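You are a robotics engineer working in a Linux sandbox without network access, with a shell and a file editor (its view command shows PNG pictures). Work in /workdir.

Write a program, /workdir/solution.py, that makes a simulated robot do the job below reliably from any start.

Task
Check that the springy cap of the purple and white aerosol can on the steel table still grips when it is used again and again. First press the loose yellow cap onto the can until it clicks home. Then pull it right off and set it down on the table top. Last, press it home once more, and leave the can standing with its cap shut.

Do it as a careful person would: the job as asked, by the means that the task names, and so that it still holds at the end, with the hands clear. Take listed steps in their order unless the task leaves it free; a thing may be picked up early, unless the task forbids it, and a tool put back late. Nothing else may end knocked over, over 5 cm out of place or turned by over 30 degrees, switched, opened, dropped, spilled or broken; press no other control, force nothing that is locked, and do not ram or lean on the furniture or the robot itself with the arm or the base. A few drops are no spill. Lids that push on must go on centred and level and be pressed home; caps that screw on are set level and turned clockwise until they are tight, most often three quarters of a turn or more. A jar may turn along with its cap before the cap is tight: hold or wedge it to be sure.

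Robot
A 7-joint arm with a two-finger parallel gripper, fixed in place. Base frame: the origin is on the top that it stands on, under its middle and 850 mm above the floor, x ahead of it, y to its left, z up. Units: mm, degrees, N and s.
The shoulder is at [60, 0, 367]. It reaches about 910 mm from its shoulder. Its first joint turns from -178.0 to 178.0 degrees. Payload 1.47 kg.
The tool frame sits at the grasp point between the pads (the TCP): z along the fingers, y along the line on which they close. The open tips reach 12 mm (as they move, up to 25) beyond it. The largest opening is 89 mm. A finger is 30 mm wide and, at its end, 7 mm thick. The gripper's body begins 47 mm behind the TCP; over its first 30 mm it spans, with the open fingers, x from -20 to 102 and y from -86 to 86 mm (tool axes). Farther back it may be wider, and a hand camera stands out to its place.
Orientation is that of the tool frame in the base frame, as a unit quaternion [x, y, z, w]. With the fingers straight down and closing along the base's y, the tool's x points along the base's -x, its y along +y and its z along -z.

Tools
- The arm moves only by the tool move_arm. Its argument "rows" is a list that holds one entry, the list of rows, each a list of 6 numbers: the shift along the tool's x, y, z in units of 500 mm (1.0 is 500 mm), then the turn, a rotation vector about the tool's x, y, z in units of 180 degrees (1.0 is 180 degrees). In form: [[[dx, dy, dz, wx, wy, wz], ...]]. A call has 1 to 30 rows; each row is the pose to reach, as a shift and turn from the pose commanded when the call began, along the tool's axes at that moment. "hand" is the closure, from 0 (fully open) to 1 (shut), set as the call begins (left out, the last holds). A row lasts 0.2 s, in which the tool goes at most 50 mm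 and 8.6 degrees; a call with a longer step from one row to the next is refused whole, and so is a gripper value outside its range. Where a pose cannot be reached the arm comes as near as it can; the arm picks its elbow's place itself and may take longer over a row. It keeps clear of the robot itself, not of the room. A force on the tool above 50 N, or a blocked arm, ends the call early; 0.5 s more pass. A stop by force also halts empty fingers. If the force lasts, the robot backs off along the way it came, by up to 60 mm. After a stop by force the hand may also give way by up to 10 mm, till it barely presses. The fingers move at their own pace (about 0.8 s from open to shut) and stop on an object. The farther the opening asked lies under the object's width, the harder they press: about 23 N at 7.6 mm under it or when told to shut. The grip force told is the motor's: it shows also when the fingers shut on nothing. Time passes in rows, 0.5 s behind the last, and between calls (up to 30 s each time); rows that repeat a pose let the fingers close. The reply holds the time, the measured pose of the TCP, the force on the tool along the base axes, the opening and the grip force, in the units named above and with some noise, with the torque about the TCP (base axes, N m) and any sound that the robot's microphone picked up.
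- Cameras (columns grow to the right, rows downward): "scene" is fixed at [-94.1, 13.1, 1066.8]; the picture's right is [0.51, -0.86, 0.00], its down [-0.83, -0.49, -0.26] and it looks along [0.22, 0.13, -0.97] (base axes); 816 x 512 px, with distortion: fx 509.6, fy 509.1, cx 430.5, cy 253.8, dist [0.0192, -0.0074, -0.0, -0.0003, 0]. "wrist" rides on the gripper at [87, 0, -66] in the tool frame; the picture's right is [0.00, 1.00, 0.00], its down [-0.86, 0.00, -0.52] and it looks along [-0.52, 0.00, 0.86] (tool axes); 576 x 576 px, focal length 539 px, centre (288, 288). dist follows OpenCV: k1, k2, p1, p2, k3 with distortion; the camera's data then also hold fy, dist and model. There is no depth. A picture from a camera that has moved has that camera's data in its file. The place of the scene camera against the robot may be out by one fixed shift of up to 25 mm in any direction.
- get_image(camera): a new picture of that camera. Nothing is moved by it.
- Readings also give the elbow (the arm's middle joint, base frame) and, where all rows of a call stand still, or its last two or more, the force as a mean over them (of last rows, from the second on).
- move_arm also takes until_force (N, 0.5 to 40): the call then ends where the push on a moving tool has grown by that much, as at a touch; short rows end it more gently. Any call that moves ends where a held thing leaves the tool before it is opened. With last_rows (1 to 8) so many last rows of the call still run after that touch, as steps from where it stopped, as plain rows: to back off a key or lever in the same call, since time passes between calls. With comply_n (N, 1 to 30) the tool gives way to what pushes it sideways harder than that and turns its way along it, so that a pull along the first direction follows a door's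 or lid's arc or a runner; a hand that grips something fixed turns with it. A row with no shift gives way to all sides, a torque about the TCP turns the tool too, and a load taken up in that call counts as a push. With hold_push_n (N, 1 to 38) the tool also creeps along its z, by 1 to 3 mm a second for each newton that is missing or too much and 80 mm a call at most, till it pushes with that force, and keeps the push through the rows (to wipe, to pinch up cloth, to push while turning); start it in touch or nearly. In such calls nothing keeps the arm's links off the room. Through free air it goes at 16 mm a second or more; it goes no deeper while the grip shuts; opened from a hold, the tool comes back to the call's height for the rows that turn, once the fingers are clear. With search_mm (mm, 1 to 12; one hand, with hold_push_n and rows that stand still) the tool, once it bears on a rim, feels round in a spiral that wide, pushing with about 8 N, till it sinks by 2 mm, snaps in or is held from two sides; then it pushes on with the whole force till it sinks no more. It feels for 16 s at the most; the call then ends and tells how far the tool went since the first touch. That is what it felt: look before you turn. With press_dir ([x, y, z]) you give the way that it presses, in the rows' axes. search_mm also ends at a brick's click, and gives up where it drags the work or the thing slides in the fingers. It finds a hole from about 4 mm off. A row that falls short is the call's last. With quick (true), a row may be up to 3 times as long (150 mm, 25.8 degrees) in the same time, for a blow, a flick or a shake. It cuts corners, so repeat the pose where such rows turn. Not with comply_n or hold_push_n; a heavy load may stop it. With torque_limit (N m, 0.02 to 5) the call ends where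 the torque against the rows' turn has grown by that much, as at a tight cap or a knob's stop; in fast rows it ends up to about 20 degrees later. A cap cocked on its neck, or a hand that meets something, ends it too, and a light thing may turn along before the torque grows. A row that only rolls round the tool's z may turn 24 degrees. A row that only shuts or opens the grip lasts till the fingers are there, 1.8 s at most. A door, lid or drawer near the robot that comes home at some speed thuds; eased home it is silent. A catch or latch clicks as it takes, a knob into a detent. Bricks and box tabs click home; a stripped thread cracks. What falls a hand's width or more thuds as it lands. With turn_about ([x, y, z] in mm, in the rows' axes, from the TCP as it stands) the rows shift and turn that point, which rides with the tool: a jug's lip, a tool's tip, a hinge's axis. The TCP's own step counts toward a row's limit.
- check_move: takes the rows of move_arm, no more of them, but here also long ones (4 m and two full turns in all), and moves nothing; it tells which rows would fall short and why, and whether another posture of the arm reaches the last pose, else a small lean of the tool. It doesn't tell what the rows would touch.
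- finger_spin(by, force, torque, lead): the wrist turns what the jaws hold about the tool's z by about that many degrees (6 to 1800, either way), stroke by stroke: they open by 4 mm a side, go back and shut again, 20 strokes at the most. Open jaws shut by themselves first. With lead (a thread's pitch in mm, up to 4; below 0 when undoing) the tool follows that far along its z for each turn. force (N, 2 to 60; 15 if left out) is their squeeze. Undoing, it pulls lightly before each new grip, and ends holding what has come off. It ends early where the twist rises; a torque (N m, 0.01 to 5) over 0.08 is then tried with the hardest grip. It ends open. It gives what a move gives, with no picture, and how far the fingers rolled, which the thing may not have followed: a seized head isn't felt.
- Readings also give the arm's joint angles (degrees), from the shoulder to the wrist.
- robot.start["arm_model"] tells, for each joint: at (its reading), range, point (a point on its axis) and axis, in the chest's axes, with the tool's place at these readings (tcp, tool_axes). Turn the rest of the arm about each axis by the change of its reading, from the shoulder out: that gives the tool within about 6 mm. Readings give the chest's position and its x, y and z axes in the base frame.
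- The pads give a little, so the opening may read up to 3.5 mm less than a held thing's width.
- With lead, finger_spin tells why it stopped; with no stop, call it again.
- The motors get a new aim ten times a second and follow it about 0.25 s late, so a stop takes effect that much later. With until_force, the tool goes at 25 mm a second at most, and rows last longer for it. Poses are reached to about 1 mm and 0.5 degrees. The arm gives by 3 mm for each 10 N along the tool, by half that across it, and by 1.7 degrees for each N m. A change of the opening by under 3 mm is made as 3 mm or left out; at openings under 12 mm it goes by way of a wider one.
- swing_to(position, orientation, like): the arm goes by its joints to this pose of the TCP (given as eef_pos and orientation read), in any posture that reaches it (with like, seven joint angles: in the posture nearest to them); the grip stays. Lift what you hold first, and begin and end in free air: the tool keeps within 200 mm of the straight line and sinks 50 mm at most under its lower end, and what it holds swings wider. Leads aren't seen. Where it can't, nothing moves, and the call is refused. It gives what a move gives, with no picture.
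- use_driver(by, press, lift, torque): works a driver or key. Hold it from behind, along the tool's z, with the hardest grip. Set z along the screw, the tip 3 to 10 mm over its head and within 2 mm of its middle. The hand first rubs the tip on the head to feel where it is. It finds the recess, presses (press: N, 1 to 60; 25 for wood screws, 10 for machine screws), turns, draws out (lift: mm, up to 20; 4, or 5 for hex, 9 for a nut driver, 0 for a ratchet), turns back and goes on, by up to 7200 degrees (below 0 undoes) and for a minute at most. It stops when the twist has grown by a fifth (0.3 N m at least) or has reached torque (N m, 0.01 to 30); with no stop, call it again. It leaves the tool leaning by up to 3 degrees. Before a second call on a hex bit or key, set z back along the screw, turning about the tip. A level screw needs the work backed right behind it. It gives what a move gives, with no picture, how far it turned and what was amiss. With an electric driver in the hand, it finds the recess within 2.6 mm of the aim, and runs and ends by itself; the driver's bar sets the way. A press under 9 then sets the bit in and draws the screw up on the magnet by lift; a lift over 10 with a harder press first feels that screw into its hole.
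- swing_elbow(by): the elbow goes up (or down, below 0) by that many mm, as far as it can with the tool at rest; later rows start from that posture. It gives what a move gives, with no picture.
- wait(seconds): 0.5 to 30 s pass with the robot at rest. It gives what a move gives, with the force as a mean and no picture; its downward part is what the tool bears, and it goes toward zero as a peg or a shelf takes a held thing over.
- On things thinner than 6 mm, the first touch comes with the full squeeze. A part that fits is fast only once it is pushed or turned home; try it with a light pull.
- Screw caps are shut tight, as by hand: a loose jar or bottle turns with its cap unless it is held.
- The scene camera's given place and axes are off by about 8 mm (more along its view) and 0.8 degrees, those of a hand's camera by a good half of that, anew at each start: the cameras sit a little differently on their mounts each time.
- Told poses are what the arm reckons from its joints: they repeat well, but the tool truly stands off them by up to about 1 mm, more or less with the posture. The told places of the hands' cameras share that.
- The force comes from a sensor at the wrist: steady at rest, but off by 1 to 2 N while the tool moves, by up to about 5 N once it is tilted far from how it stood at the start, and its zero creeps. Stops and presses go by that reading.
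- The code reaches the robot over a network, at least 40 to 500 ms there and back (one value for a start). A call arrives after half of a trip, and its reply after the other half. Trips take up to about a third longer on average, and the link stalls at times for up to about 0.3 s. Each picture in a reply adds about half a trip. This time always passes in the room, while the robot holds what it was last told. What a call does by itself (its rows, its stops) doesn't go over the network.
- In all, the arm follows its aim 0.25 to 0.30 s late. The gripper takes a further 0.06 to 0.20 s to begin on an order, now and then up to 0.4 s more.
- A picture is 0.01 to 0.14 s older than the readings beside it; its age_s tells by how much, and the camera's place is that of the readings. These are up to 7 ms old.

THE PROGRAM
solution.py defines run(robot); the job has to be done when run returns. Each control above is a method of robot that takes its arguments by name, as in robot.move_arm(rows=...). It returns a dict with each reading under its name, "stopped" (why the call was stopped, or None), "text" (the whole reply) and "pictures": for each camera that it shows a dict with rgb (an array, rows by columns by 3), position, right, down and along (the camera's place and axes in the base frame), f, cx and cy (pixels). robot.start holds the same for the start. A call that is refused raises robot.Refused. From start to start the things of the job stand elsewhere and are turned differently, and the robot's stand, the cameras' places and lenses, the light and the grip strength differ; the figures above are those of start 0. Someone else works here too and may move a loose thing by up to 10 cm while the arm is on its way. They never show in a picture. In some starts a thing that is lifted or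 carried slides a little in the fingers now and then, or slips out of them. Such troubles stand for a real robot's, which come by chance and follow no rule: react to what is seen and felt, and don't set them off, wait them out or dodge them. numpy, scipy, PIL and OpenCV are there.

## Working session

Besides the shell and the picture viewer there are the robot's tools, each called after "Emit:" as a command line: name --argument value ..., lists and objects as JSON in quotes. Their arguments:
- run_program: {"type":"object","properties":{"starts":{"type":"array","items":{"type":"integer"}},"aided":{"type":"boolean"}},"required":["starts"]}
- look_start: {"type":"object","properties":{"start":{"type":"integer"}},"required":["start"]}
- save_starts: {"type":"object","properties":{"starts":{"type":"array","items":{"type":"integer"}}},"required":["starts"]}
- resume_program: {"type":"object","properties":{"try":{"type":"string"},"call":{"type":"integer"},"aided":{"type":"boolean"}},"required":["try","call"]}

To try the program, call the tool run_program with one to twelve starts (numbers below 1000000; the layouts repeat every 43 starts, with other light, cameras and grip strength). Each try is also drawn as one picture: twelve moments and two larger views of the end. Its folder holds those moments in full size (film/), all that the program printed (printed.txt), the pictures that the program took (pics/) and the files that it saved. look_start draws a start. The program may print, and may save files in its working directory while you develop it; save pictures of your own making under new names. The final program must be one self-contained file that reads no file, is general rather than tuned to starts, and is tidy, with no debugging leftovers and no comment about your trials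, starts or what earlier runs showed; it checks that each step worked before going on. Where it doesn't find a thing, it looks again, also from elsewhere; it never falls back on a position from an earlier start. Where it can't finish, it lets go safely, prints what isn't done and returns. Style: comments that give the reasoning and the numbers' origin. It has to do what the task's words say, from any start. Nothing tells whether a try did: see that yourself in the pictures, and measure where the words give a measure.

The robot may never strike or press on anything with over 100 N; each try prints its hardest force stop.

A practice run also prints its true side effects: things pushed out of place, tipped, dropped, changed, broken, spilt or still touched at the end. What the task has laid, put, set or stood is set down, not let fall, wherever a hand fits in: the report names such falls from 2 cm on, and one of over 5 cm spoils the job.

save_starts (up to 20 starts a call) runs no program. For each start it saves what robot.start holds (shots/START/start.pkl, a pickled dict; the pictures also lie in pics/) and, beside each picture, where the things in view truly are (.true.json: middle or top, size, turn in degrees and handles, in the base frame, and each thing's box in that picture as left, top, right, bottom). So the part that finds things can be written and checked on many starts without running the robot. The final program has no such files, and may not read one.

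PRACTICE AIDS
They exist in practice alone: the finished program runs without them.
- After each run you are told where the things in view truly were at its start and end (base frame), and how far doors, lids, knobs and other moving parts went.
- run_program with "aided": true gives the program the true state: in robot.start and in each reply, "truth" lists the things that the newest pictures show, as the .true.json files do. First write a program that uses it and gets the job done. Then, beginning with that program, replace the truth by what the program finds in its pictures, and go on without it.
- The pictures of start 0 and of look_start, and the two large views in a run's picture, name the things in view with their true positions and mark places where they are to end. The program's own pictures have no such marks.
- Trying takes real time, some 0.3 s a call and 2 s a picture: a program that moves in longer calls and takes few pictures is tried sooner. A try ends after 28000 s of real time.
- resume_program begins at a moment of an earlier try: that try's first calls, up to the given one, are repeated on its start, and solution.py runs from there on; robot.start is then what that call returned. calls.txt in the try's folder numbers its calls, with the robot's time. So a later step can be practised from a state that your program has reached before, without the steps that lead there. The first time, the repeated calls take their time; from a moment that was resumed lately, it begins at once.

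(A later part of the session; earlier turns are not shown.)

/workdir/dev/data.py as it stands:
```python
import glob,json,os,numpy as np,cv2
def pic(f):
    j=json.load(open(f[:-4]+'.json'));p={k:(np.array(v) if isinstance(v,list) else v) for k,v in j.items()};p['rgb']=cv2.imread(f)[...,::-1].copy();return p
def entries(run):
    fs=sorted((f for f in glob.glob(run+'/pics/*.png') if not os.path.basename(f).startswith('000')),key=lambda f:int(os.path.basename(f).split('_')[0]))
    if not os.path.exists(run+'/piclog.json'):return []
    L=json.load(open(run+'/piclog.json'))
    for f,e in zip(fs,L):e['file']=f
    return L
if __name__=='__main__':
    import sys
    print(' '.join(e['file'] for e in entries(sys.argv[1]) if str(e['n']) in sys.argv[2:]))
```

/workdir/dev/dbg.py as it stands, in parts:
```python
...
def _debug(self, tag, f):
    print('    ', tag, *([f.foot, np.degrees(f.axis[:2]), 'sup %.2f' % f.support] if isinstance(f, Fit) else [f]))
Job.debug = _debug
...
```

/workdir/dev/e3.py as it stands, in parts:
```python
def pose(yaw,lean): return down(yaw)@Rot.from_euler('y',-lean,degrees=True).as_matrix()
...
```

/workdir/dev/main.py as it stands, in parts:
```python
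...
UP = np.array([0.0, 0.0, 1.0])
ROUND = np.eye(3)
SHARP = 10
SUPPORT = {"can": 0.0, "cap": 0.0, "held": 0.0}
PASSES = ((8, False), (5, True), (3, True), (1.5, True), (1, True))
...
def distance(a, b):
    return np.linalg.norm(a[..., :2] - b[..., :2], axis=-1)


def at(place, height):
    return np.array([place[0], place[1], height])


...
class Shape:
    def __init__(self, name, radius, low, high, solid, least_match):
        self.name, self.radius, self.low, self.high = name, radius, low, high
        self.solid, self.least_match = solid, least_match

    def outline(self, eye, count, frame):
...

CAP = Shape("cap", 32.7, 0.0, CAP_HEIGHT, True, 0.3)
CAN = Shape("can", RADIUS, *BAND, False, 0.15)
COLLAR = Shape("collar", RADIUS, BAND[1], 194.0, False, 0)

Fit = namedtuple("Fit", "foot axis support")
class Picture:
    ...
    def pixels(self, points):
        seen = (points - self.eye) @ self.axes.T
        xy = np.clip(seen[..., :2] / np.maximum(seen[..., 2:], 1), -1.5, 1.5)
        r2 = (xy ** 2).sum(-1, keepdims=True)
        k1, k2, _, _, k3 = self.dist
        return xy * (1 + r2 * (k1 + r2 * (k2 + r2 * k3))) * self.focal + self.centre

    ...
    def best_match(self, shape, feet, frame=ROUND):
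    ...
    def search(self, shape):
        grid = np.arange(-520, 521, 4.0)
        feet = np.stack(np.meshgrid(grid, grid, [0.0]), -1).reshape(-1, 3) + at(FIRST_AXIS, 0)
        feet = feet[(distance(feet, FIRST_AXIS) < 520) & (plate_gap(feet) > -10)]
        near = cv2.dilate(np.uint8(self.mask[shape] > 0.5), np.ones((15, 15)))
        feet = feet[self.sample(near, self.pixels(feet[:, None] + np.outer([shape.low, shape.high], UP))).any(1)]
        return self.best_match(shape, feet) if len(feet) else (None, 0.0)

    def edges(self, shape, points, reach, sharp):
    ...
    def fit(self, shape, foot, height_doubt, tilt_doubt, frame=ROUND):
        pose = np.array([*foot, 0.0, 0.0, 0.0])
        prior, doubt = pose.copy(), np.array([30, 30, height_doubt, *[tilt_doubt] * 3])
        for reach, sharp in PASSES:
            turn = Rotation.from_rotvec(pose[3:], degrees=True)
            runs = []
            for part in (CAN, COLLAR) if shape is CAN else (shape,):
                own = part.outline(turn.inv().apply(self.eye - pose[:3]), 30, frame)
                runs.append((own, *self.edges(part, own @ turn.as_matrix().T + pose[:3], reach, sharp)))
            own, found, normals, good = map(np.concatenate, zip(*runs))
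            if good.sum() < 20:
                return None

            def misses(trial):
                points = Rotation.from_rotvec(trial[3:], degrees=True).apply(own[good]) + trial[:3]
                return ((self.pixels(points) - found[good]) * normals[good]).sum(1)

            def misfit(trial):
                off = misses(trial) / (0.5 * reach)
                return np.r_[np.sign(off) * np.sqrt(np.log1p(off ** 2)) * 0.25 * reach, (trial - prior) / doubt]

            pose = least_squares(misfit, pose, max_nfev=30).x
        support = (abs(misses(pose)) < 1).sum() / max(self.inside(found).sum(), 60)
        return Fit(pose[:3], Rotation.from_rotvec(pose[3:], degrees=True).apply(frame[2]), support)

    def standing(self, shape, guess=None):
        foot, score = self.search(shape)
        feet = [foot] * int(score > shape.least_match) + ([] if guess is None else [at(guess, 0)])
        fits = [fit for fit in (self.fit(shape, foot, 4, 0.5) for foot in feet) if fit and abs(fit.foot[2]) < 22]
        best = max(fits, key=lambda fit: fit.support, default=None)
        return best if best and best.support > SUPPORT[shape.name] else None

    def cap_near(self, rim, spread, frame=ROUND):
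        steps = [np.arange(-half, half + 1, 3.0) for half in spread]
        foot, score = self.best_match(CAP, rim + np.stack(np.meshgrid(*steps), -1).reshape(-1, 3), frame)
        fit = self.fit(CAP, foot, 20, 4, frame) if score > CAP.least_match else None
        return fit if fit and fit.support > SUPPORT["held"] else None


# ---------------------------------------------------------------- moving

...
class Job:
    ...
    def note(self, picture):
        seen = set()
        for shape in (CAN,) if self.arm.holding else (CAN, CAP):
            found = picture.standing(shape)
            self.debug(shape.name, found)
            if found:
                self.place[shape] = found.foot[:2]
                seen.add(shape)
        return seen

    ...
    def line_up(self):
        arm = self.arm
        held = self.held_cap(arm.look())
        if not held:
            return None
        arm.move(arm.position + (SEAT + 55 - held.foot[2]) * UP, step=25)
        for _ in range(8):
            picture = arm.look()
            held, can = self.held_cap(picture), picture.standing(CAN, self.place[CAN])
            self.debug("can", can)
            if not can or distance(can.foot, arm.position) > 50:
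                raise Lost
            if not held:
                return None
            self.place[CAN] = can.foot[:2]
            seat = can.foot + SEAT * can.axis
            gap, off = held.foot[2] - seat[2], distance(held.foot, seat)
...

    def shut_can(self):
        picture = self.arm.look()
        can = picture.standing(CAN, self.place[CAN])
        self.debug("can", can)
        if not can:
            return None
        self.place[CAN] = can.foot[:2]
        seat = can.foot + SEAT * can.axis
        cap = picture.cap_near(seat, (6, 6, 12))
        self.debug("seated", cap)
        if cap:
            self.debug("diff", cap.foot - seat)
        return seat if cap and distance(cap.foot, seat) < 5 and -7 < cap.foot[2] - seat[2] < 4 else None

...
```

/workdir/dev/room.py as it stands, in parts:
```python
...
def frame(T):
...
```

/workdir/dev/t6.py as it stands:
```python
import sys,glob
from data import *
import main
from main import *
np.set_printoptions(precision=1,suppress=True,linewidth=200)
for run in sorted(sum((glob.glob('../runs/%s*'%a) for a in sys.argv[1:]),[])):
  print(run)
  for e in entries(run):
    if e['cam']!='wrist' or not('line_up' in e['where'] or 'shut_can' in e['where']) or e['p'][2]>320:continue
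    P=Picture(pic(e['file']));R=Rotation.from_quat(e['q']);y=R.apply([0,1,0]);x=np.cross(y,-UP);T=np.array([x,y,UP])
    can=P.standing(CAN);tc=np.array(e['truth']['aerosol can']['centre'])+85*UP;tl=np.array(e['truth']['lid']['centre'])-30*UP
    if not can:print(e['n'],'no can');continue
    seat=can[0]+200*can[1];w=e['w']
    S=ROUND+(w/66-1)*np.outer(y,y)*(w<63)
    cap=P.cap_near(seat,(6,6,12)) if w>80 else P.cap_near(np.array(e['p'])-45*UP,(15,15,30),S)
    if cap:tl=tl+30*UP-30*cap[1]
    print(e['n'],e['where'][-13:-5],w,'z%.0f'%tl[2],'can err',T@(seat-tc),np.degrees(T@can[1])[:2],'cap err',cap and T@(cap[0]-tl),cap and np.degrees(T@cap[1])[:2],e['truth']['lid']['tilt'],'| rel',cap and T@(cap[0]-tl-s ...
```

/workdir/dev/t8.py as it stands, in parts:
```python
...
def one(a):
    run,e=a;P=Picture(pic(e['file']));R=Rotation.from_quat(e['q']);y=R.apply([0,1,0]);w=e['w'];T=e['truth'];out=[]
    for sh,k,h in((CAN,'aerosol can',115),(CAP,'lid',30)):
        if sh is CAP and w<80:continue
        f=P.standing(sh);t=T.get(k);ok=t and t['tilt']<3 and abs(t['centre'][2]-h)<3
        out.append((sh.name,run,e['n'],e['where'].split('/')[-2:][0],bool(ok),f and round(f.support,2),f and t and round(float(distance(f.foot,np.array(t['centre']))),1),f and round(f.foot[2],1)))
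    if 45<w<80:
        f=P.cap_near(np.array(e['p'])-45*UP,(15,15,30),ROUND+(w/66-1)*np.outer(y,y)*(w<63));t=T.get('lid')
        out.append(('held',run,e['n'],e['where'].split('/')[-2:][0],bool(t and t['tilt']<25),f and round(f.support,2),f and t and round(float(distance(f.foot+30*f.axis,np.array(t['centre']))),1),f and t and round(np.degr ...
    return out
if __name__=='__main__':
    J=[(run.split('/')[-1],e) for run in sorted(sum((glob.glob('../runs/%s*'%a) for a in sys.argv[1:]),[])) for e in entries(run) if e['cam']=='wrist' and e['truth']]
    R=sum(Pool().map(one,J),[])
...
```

```bash
cd /workdir/dev; cat > ov.py <<'EOF'
import sys
from data import *
from main import *
np.set_printoptions(precision=1,suppress=True,linewidth=200)
K=1.0
def draw(im,P,shape,fit,S=ROUND,k=K):
    if not fit:return
    f,ax=fit[:2];T=Rotation.align_vectors([ax],[UP])[0].as_matrix()
    for sh in ((CAN,COLLAR) if shape is CAN else (CAP,)):
        pts=sh.outline((P.eye-f)@T,30,S)@T.T+f
        for q in P.pixels(pts).reshape(-1,2):cv2.circle(im,tuple(((q+.5)*k).astype(int)),1,(0,255,0),-1)
        fo,no,g=P.edges(sh,pts,1,True)
        for q in fo[g]:cv2.circle(im,tuple(((q+.5)*k).astype(int)),1,(255,0,0),-1)
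ims=[]
for a in sys.argv[1:]:
    run,ns=a.split(':')
    for e in entries(glob.glob('../runs/'+run)[0]):
        if str(e['n']) not in ns.split(','):continue
        d=pic(e['file']);P=Picture(d);im=d['rgb'][...,::-1].copy()
        y=Rotation.from_quat(e['q']).apply([0,1,0]);w=e['w'];S=ROUND+(w/66-1)*np.outer(y,y)*(w<63)
        can=P.standing(CAN);draw(im,P,CAN,can)
        cap=P.cap_near(np.array(e['p'])-45*UP,(15,15,30),S) if 45<w<80 else P.cap_near(can[0]+200*can[1],(6,6,12)) if 'shut_can' in e['where'] and can else P.standing(CAP)
        draw(im,P,CAP,cap,S);f=lambda c:c and (c.foot,round(float(c.support),2))
        print(run,e['n'],'can',f(can),'cap',f(cap),'coarse %.2f %.2f'%(P.search(CAN)[1],P.search(CAP)[1]),[(t['centre'],t['tilt']) for t in e['truth'].values()]);ims.append(cv2.resize(im,(576,576)))
c=min(3,len(ims)) if len(ims)!=4 else 2
while len(ims)%c:ims.append(ims[0]*0)
cv2.imwrite('m.jpg',np.vstack([np.hstack(ims[i:i+c]) for i in range(0,len(ims),c)]))
EOF
python ov.py 039_start10:143 039_start22:10,3,64 038_start0:64 039_start35:13 039_start2:9 039_start3:3,139
```

```text
039_start10 143 can (array([  96.3, -161.4,    0.7]), 0.76) cap (array([  94.4, -271. ,   -1.8]), 0.31) coarse 0.60 0.63 [([99.0, -162.0, 115.0], 0), ([97.0, -276.0, 30.0], 0)]
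039_start22 3 can (array([274.2, -94.1,   7.2]), 0.77) cap None coarse 0.69 0.00 [([277.0, -102.0, 115.0], 0), ([230.0, 100.0, 30.0], 0)]
039_start22 10 can None cap (array([234.4, 104.1,   5.9]), 0.38) coarse 0.00 0.90 [([277.0, -102.0, 115.0], 0), ([230.0, 100.0, 30.0], 0)]
039_start22 64 can (array([ 175.7, -105.5,    5. ]), 0.69) cap (array([235. , 103.9, 312.7]), 0.49) coarse 0.59 0.32 [([171.0, -108.0, 115.0], 0), ([230.0, 100.0, 337.0], 0)]
038_start0 64 can (array([206.1, 171. ,  -3.6]), 0.29) cap (array([ 17.2, 483.8,  -0.1]), 0.32) coarse 0.35 0.40 [([202.0, 187.0, 115.0], 0), ([202.0, 187.0, 230.0], 0)]
039_start35 13 can (array([  77.9, -184. ,   -4.5]), 0.72) cap (array([263.5, -84.9,   0.2]), 0.58) coarse 0.56 0.45 [([78.0, -189.0, 115.0], 0)]
039_start2 9 can (array([166.2, 172.7,  -0. ]), 0.68) cap None coarse 0.37 0.01 [([169.0, 177.0, 115.0], 0), ([92.0, 304.0, 30.0], 0)]
039_start3 3 can (array([397.3, 207.2,  -1. ]), 0.71) cap None coarse 0.72 0.37 [([402.0, 220.0, 115.0], 0), ([127.0, 269.0, 30.0], 0)]
039_start3 139 can None cap None coarse 0.00 0.00 [([178.0, 125.0, 115.0], 0), ([288.0, 94.0, 30.0], 0)]
```

View /workdir/dev/m.jpg

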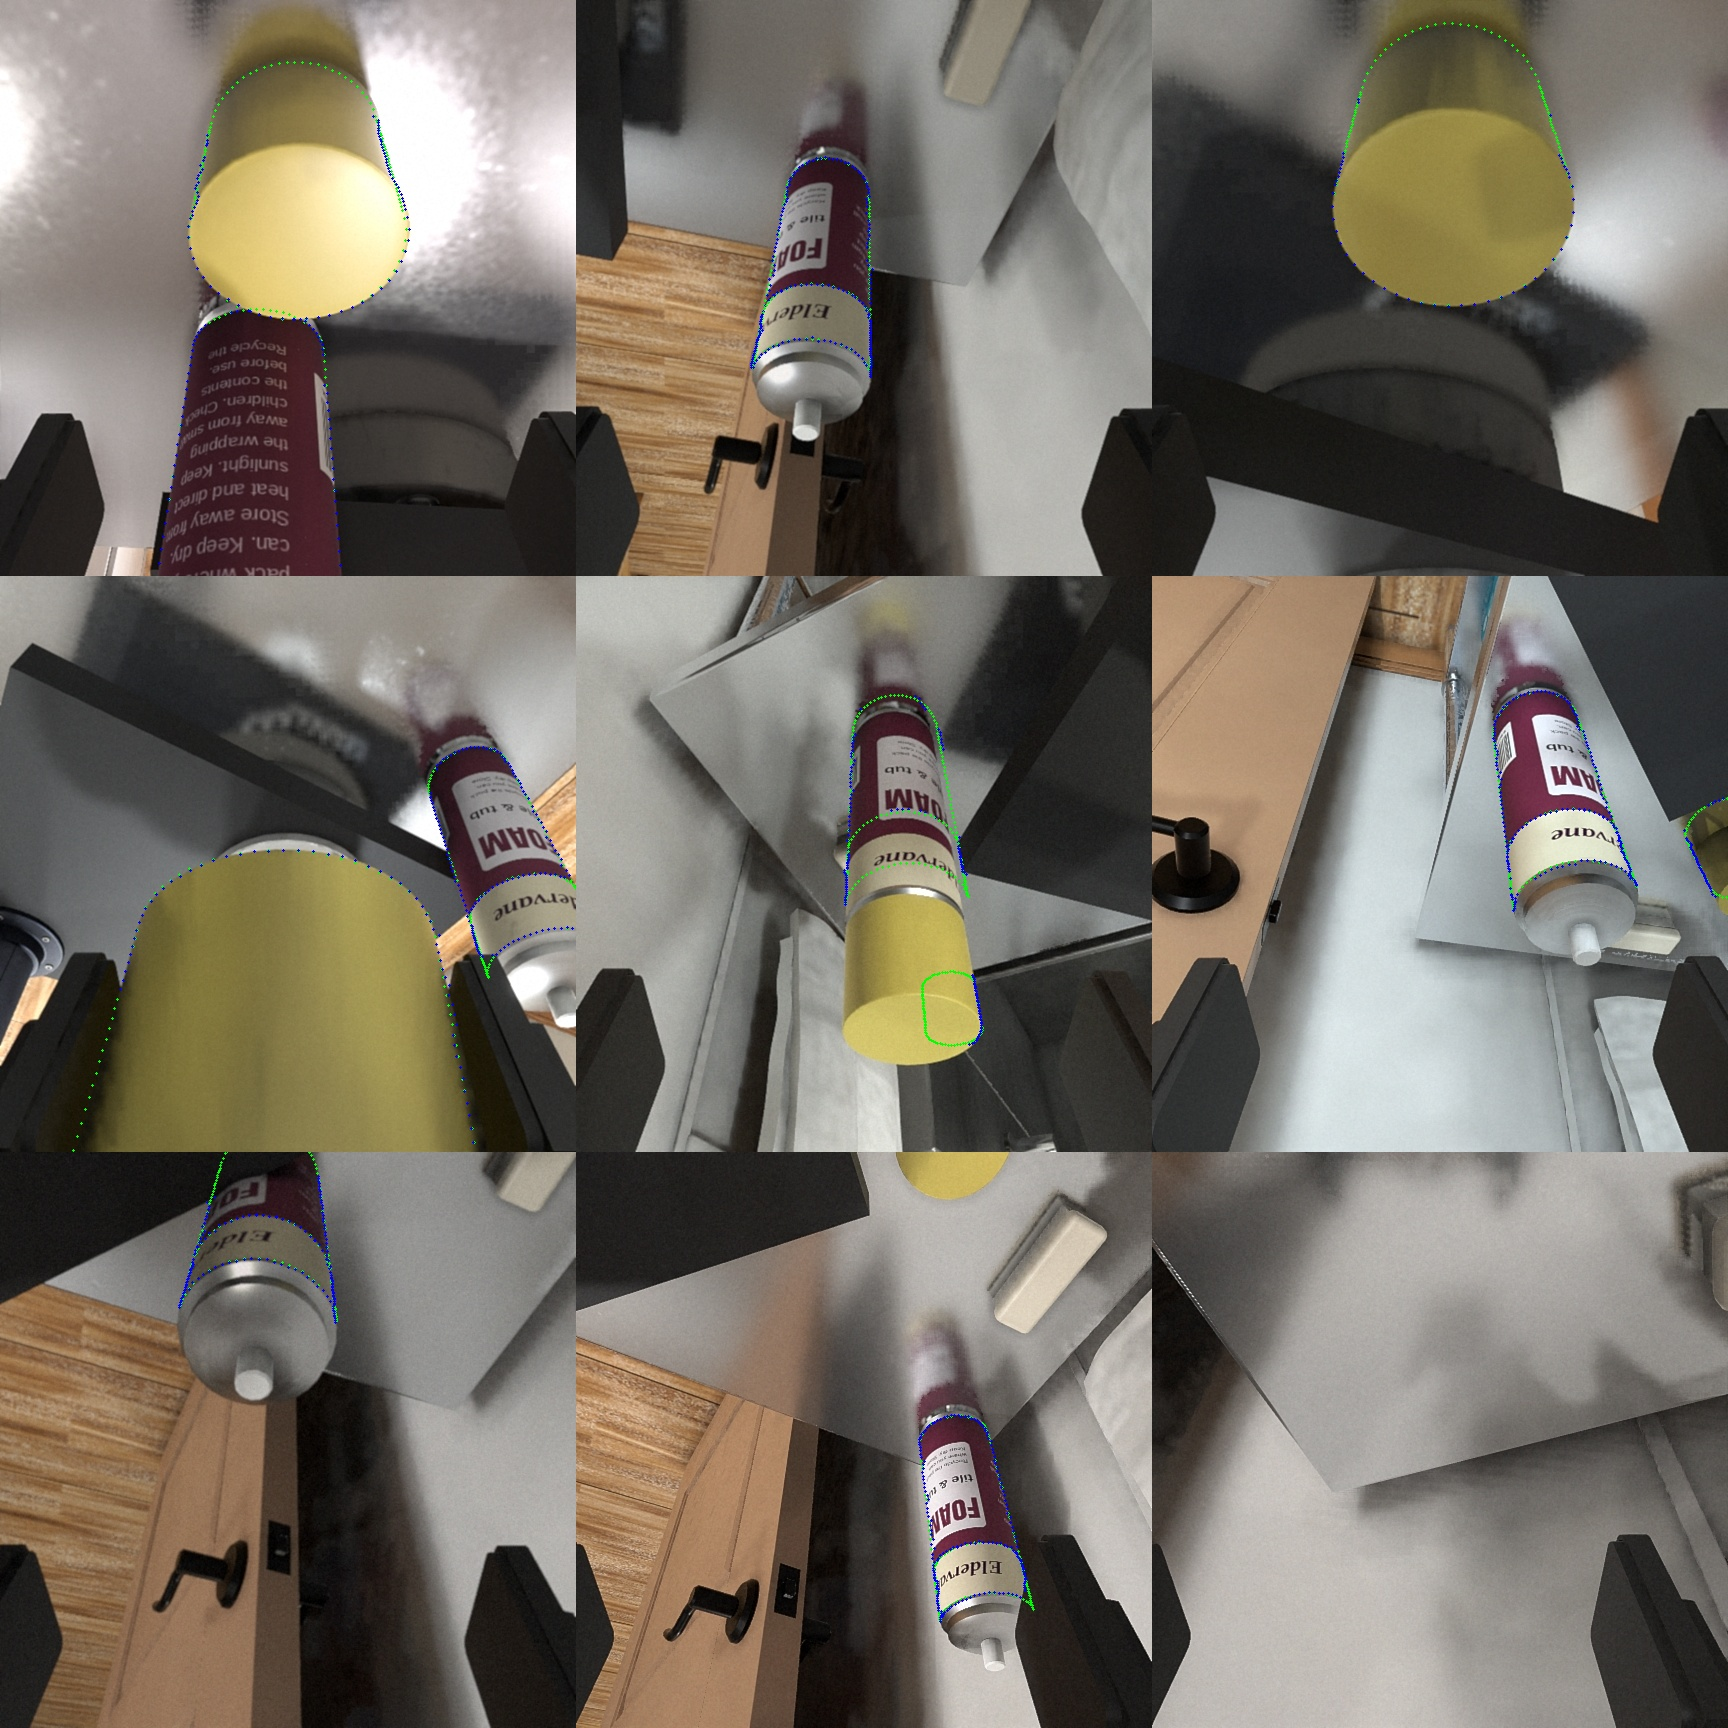

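```bash
cd /workdir/dev; python - <<'EOF'
s=open('main.py').read()
a=s.index('        support = (abs(misses');b=s.index('# ---------------------------------------------------------------- moving')
s=s[:a]+'''        hits = good.copy()
        hits[good] = abs(misses(pose)) < 1.2
        return Fit(pose[:3], Rotation.from_rotvec(pose[3:], degrees=True).apply(frame[2]), hits.mean(1))

    def standing_can(self, guess=None):
        foot, score = self.search(CAN)
        starts = [] if guess is None else [at(guess, 0)]
        if score > 0.15:
            away = at(foot - self.eye, 0) / max(distance(foot, self.eye), 1)
            starts += [foot + shift * away for shift in (0, 16, -16)]
        fits = [fit for fit in (self.fit(CAN, start, 4, 0.5) for start in starts) if fit and abs(fit.foot[2]) < 22]
        best = max(fits, key=lambda fit: fit.support.sum(), default=None)
        return best if best and best.support[2] > SUPPORT["band"] and best.support.sum() > SUPPORT["can"] else None

    def standing_cap(self):
        foot, score = self.search(CAP)
        fit = self.fit(CAP, foot, 4, 0.5) if score > 0.3 else None
        return fit if fit and abs(fit.foot[2]) < 22 and fit.support[2] > SUPPORT["cap"] else None

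    def cap_near(self, rim, spread, frame=ROUND):
        steps = [np.arange(-half, half + 1, 3.0) for half in spread]
        foot, score = self.best_match(CAP, rim + np.stack(np.meshgrid(*steps), -1).reshape(-1, 3), frame)
        fit = self.fit(CAP, foot, 20, 4, frame) if score > 0.3 else None
        return fit if fit and fit.support[0] > SUPPORT["held"] else None


'''+s[b:]
s=s.replace('SUPPORT = {"can": 0.0, "cap": 0.0, "held": 0.0}','SUPPORT = {"band": -1, "can": -1, "cap": -1, "held": -1}')
s=s.replace('found = picture.standing(shape)','found = picture.standing_can() if shape is CAN else picture.standing_cap()').replace('picture.standing(CAN, self.place[CAN])','picture.standing_can(self.place[CAN])')
s=s.replace(', solid, least_match):',', solid):').replace('self.solid, self.least_match = solid, least_match','self.solid = solid').replace('True, 0.3)','True)').replace('False, 0.15)','False)').replace('194.0, False, 0)','194.0, False)')
open('main.py','w').write(s)
d=open('dbg.py').read().replace("'sup %.2f' % f.support","'sup', f.support");open('dbg.py','w').write(d)
d=open('ov.py').read().replace("P.standing(CAN)","P.standing_can()").replace("P.standing(CAP)","P.standing_cap()").replace("round(float(c.support),2)","c.support");open('ov.py','w').write(d)
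d=open('t6.py').read().replace("P.standing(CAN)","P.standing_can()");open('t6.py','w').write(d)
d=open('t8.py').read().replace("f=P.standing(sh);","f=P.standing_can() if sh is CAN else P.standing_cap();")
d=d.replace("bool(ok),f and round(f.support,2)","bool(ok),f and round(float(f.support.sum()+f.support[2]/100 if sh is CAN else f.support[2]),3)").replace("f and round(f.support,2)","f and round(float(f.support[0]),2)")
d=d.replace("r[6]<16","r[6] is not None and r[6]<16").replace("f and round(f.foot[2],1)","f and (f.support*10).astype(int).tolist()").replace("e['where'].split('/')[-2:][0]","e['where'].split('/')[-2:][0][:4]").replace("run.split('/')[-1]","run.split('/')[-1].replace('start','')")
open('t8.py','w').write(d)
EOF
time python t8.py 038 039 | sed 's/np.float64//g'
```

```text
can 185 good support pct [1.03, 1.55, 4.33, 5.47, 6.07] lowest [('039_2', 48, 'set_', True, 1.033, 5.3, [3, 2, 0, 4, 0, 0, 0, 0]), ('039_2', 54, 'pick', True, 1.067, 5.5, [4, 2, 0, 4, 0, 0, 0, 0]), ('039_10', 8, 'pick', True, 1.2, 2.4, [2, 3, 0, 6, 0, 0, 0, 0]), ('039_2', 14, 'pick', True, 1.3, 5.8, [4, 3, 0, 5, 0, 0, 0, 0]), ('039_3', 163, 'pick', True, 1.667, 12.0, [9, 4, 0, 2, 0, 0, 0, 0])]
  bad 7 [('039_3', 122, 'line', False, 4.007, 12.3, [0, 2, 6, 9, 8, 3, 0, 10]), ('038_1', 62, 'look', False, 3.441, 9.9, [0, 0, 8, 7, 7, 1, 0, 9]), ('039_27', 85, 'set_', False, 2.467, 39.1, [2, 1, 0, 10, 0, 0, 0, 10]), ('039_27', 80, 'set_', False, 2.333, 38.1, [1, 1, 0, 10, 0, 0, 0, 10]), ('039_2', 5, 'find', True, 2.267, 16.9, [0, 1, 0, 9, 1, 1, 1, 8]), ('039_2', 7, 'find', True, 2.133, 17.3, [0, 1, 0, 8, 0, 0, 1, 8]), ('039_27', 77, 'look', False, 1.8, 12.5, [0, 8, 0, 3, 0, 5, 0, 0])]
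  missed 32 [('038_0', 9, 'pick'), ('038_0', 26, 'line'), ('038_0', 101, 'set_'), ('038_0', 107, 'pick'), ('038_0', 114, 'line'), ('038_0', 136, 'line'), ('038_0', 160, 'line'), ('038_0', 172, 'line'), ('038_0', 201, 'set_'), ('038_1', 3, 'find'), ('038_1', 5, 'find'), ('038_1', 12, 'pick')]
cap 38 good support pct [0.43, 0.58, 0.72, 1.0, 1.0] lowest [('039_3', 143, 'find', True, 0.433, 12.6, [0, 0, 4, 10]), ('039_3', 145, 'find', True, 0.633, 12.8, [0, 1, 6, 10]), ('039_10', 149, 'pick', True, 0.667, 6.2, [0, 7, 6, 2]), ('039_10', 143, 'set_', True, 0.7, 5.7, [0, 3, 7, 2]), ('039_10', 8, 'pick', True, 0.733, 5.4, [1, 6, 7, 6])]
  bad 26 [('038_1', 7, 'find', False, 0.6, None, [0, 10, 6, 3]), ('039_10', 170, 'find', False, 0.233, 357.3, [1, 10, 2, 0]), ('039_35', 53, 'find', False, 0.233, None, [0, 10, 2, 0]), ('038_0', 64, 'find', False, 0.2, 349.6, [1, 0, 2, 10]), ('039_2', 71, 'shut', False, 0.2, 99.1, [0, 0, 2, 10]), ('039_35', 23, 'find', False, 0.2, None, [0, 10, 2, 0]), ('039_35', 43, 'find', False, 0.2, None, [0, 10, 2, 0]), ('038_1', 106, 'shut', False, 0.167, 165.4, [0, 7, 1, 0]), ('038_1', 142, 'shut', False, 0.167, 227.3, [1, 8, 1, 0]), ('039_3', 90, 'find', False, 0.167, 25.8, [1, 1, 1, 4])]
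  missed 4 [('039_2', 9, 'find'), ('039_22', 3, 'find'), ('039_3', 3, 'find'), ('039_3', 139, 'pick')]
held 140 good support pct [0.7, 0.86, 0.93, 1.0, 1.0] lowest [('039_22', 64, 'set_', True, 0.7, 5.4, (3.2)), ('038_1', 88, 'line', True, 0.83, 2.8, (4.5)), ('038_1', 90, 'line', True, 0.83, 3.2, (4.3)), ('038_1', 19, 'line', True, 0.87, 8.1, (0.7)), ('038_1', 21, 'line', True, 0.87, 6.6, (0.7))]
  bad 8 [('039_3', 128, 'find', False, 0.2, 4.7, (-111.5)), ('039_3', 110, 'line', False, 0.17, 17.6, (-92.7)), ('039_3', 120, 'line', False, 0.17, 17.6, (-106.4)), ('039_3', 122, 'line', False, 0.17, 13.3, (-108.1)), ('039_3', 130, 'line', False, 0.17, 13.5, (-112.8)), ('039_3', 116, 'find', False, 0.13, 9.4, (-89.6)), ('039_3', 118, 'line', False, 0.13, 31.4, (-108.7)), ('039_3', 112, 'line', False, 0.03, 14.3, (-89.3))]
  missed 0 []
real	0m34.802s
user	1m7.903s
sys	0m0.476s
```

```bash
cd /workdir; ls; ls dev; wc -l dev/main.py; cat dev/mk.sh; cat dev/dbg.py
```

```text
dev
pics
runs
shots
solution.py
start0
brief.py
data.py
dbg.py
e1.py
e2.py
e3.py
e4.py
kin.py
lib.py
m.jpg
main.py
main_v1.py
mk.sh
mont.py
ov.py
plate.py
pre.py
r.jpg
rect.py
room.py
sheet.py
sheet0.jpg
sheet1.jpg
sheet2.jpg
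sheet3.jpg
t1.py
t2.py
t3.py
t4.py
t5.py
t6.py
t7.py
t8.py
unwrap.py
vis.py
746 dev/main.py
cat /workdir/dev/main.py /workdir/dev/dbg.py > /workdir/solution.py


# ---- development logging (not part of the final program)
import sys, json
np.set_printoptions(precision=1, suppress=True, linewidth=200)
class Spy:
    def __init__(s, r):
        s.r = r; s.start = r.start; s.Refused = r.Refused; s.n = 0; s.truth = {}; s.log = []; s.last = r.start
    def where(s):
        f = sys._getframe(2); names = []
        while f and f.f_code.co_name != 'run':
            if f.f_code.co_name not in ('follow', 'move', 'shift', 'g'): names.append(f.f_code.co_name)
            f = f.f_back
        return '/'.join(names[::-1])
    def __getattr__(s, name):
        def g(**k):
            s.n += 1
            if s.n > 700: raise RuntimeError('too many calls')
            o = getattr(s.r, name)(**k)
            if name == 'get_image':
                s.truth = {t['name']: t for t in o.get('truth', []) or [] if t['name'] in ('lid', 'aerosol can')}
                s.log.append(dict(n=s.n, cam=k['camera'], where=s.where(), truth=s.truth, p=list(s.last['eef_pos']), q=list(s.last['orientation']), w=s.last['grip_width']))
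                json.dump(s.log, open('piclog.json', 'w'), default=lambda a: np.asarray(a).tolist())
                print(s.n, s.where(), 'PIC', k['camera'], [(n[:3], t['centre'], t['tilt']) for n, t in s.truth.items()])
            elif name == 'check_move':
                if 'short' in o['text']: print(s.n, s.where(), 'CHECK', o['text'][:130])
            elif 'eef_pos' in o:
                s.last = o
                extra = [l[:110] for l in o['text'].split('\n') if l.startswith('heard') or 'reach' in l]
                print(s.n, 't%.0f' % o['time'], s.where() + ('' if name == 'move_arm' else '/' + name), np.array(o['eef_pos']), 'F', np.array(o.get('mean force', o['force'])), 'w', o['grip_width'],
                      np.round(o['joint angles']).astype(int) if 'go_over' in s.where() else '', (o['stopped'] or '')[:64], extra or '')
            return o
        return g
def _debug(self, tag, f):
    print('    ', tag, *([f.foot, np.degrees(f.axis[:2]), 'sup', f.support] if isinstance(f, Fit) else [f]))
Job.debug = _debug
_run = run
def run(robot):
    _run(Spy(robot))
```

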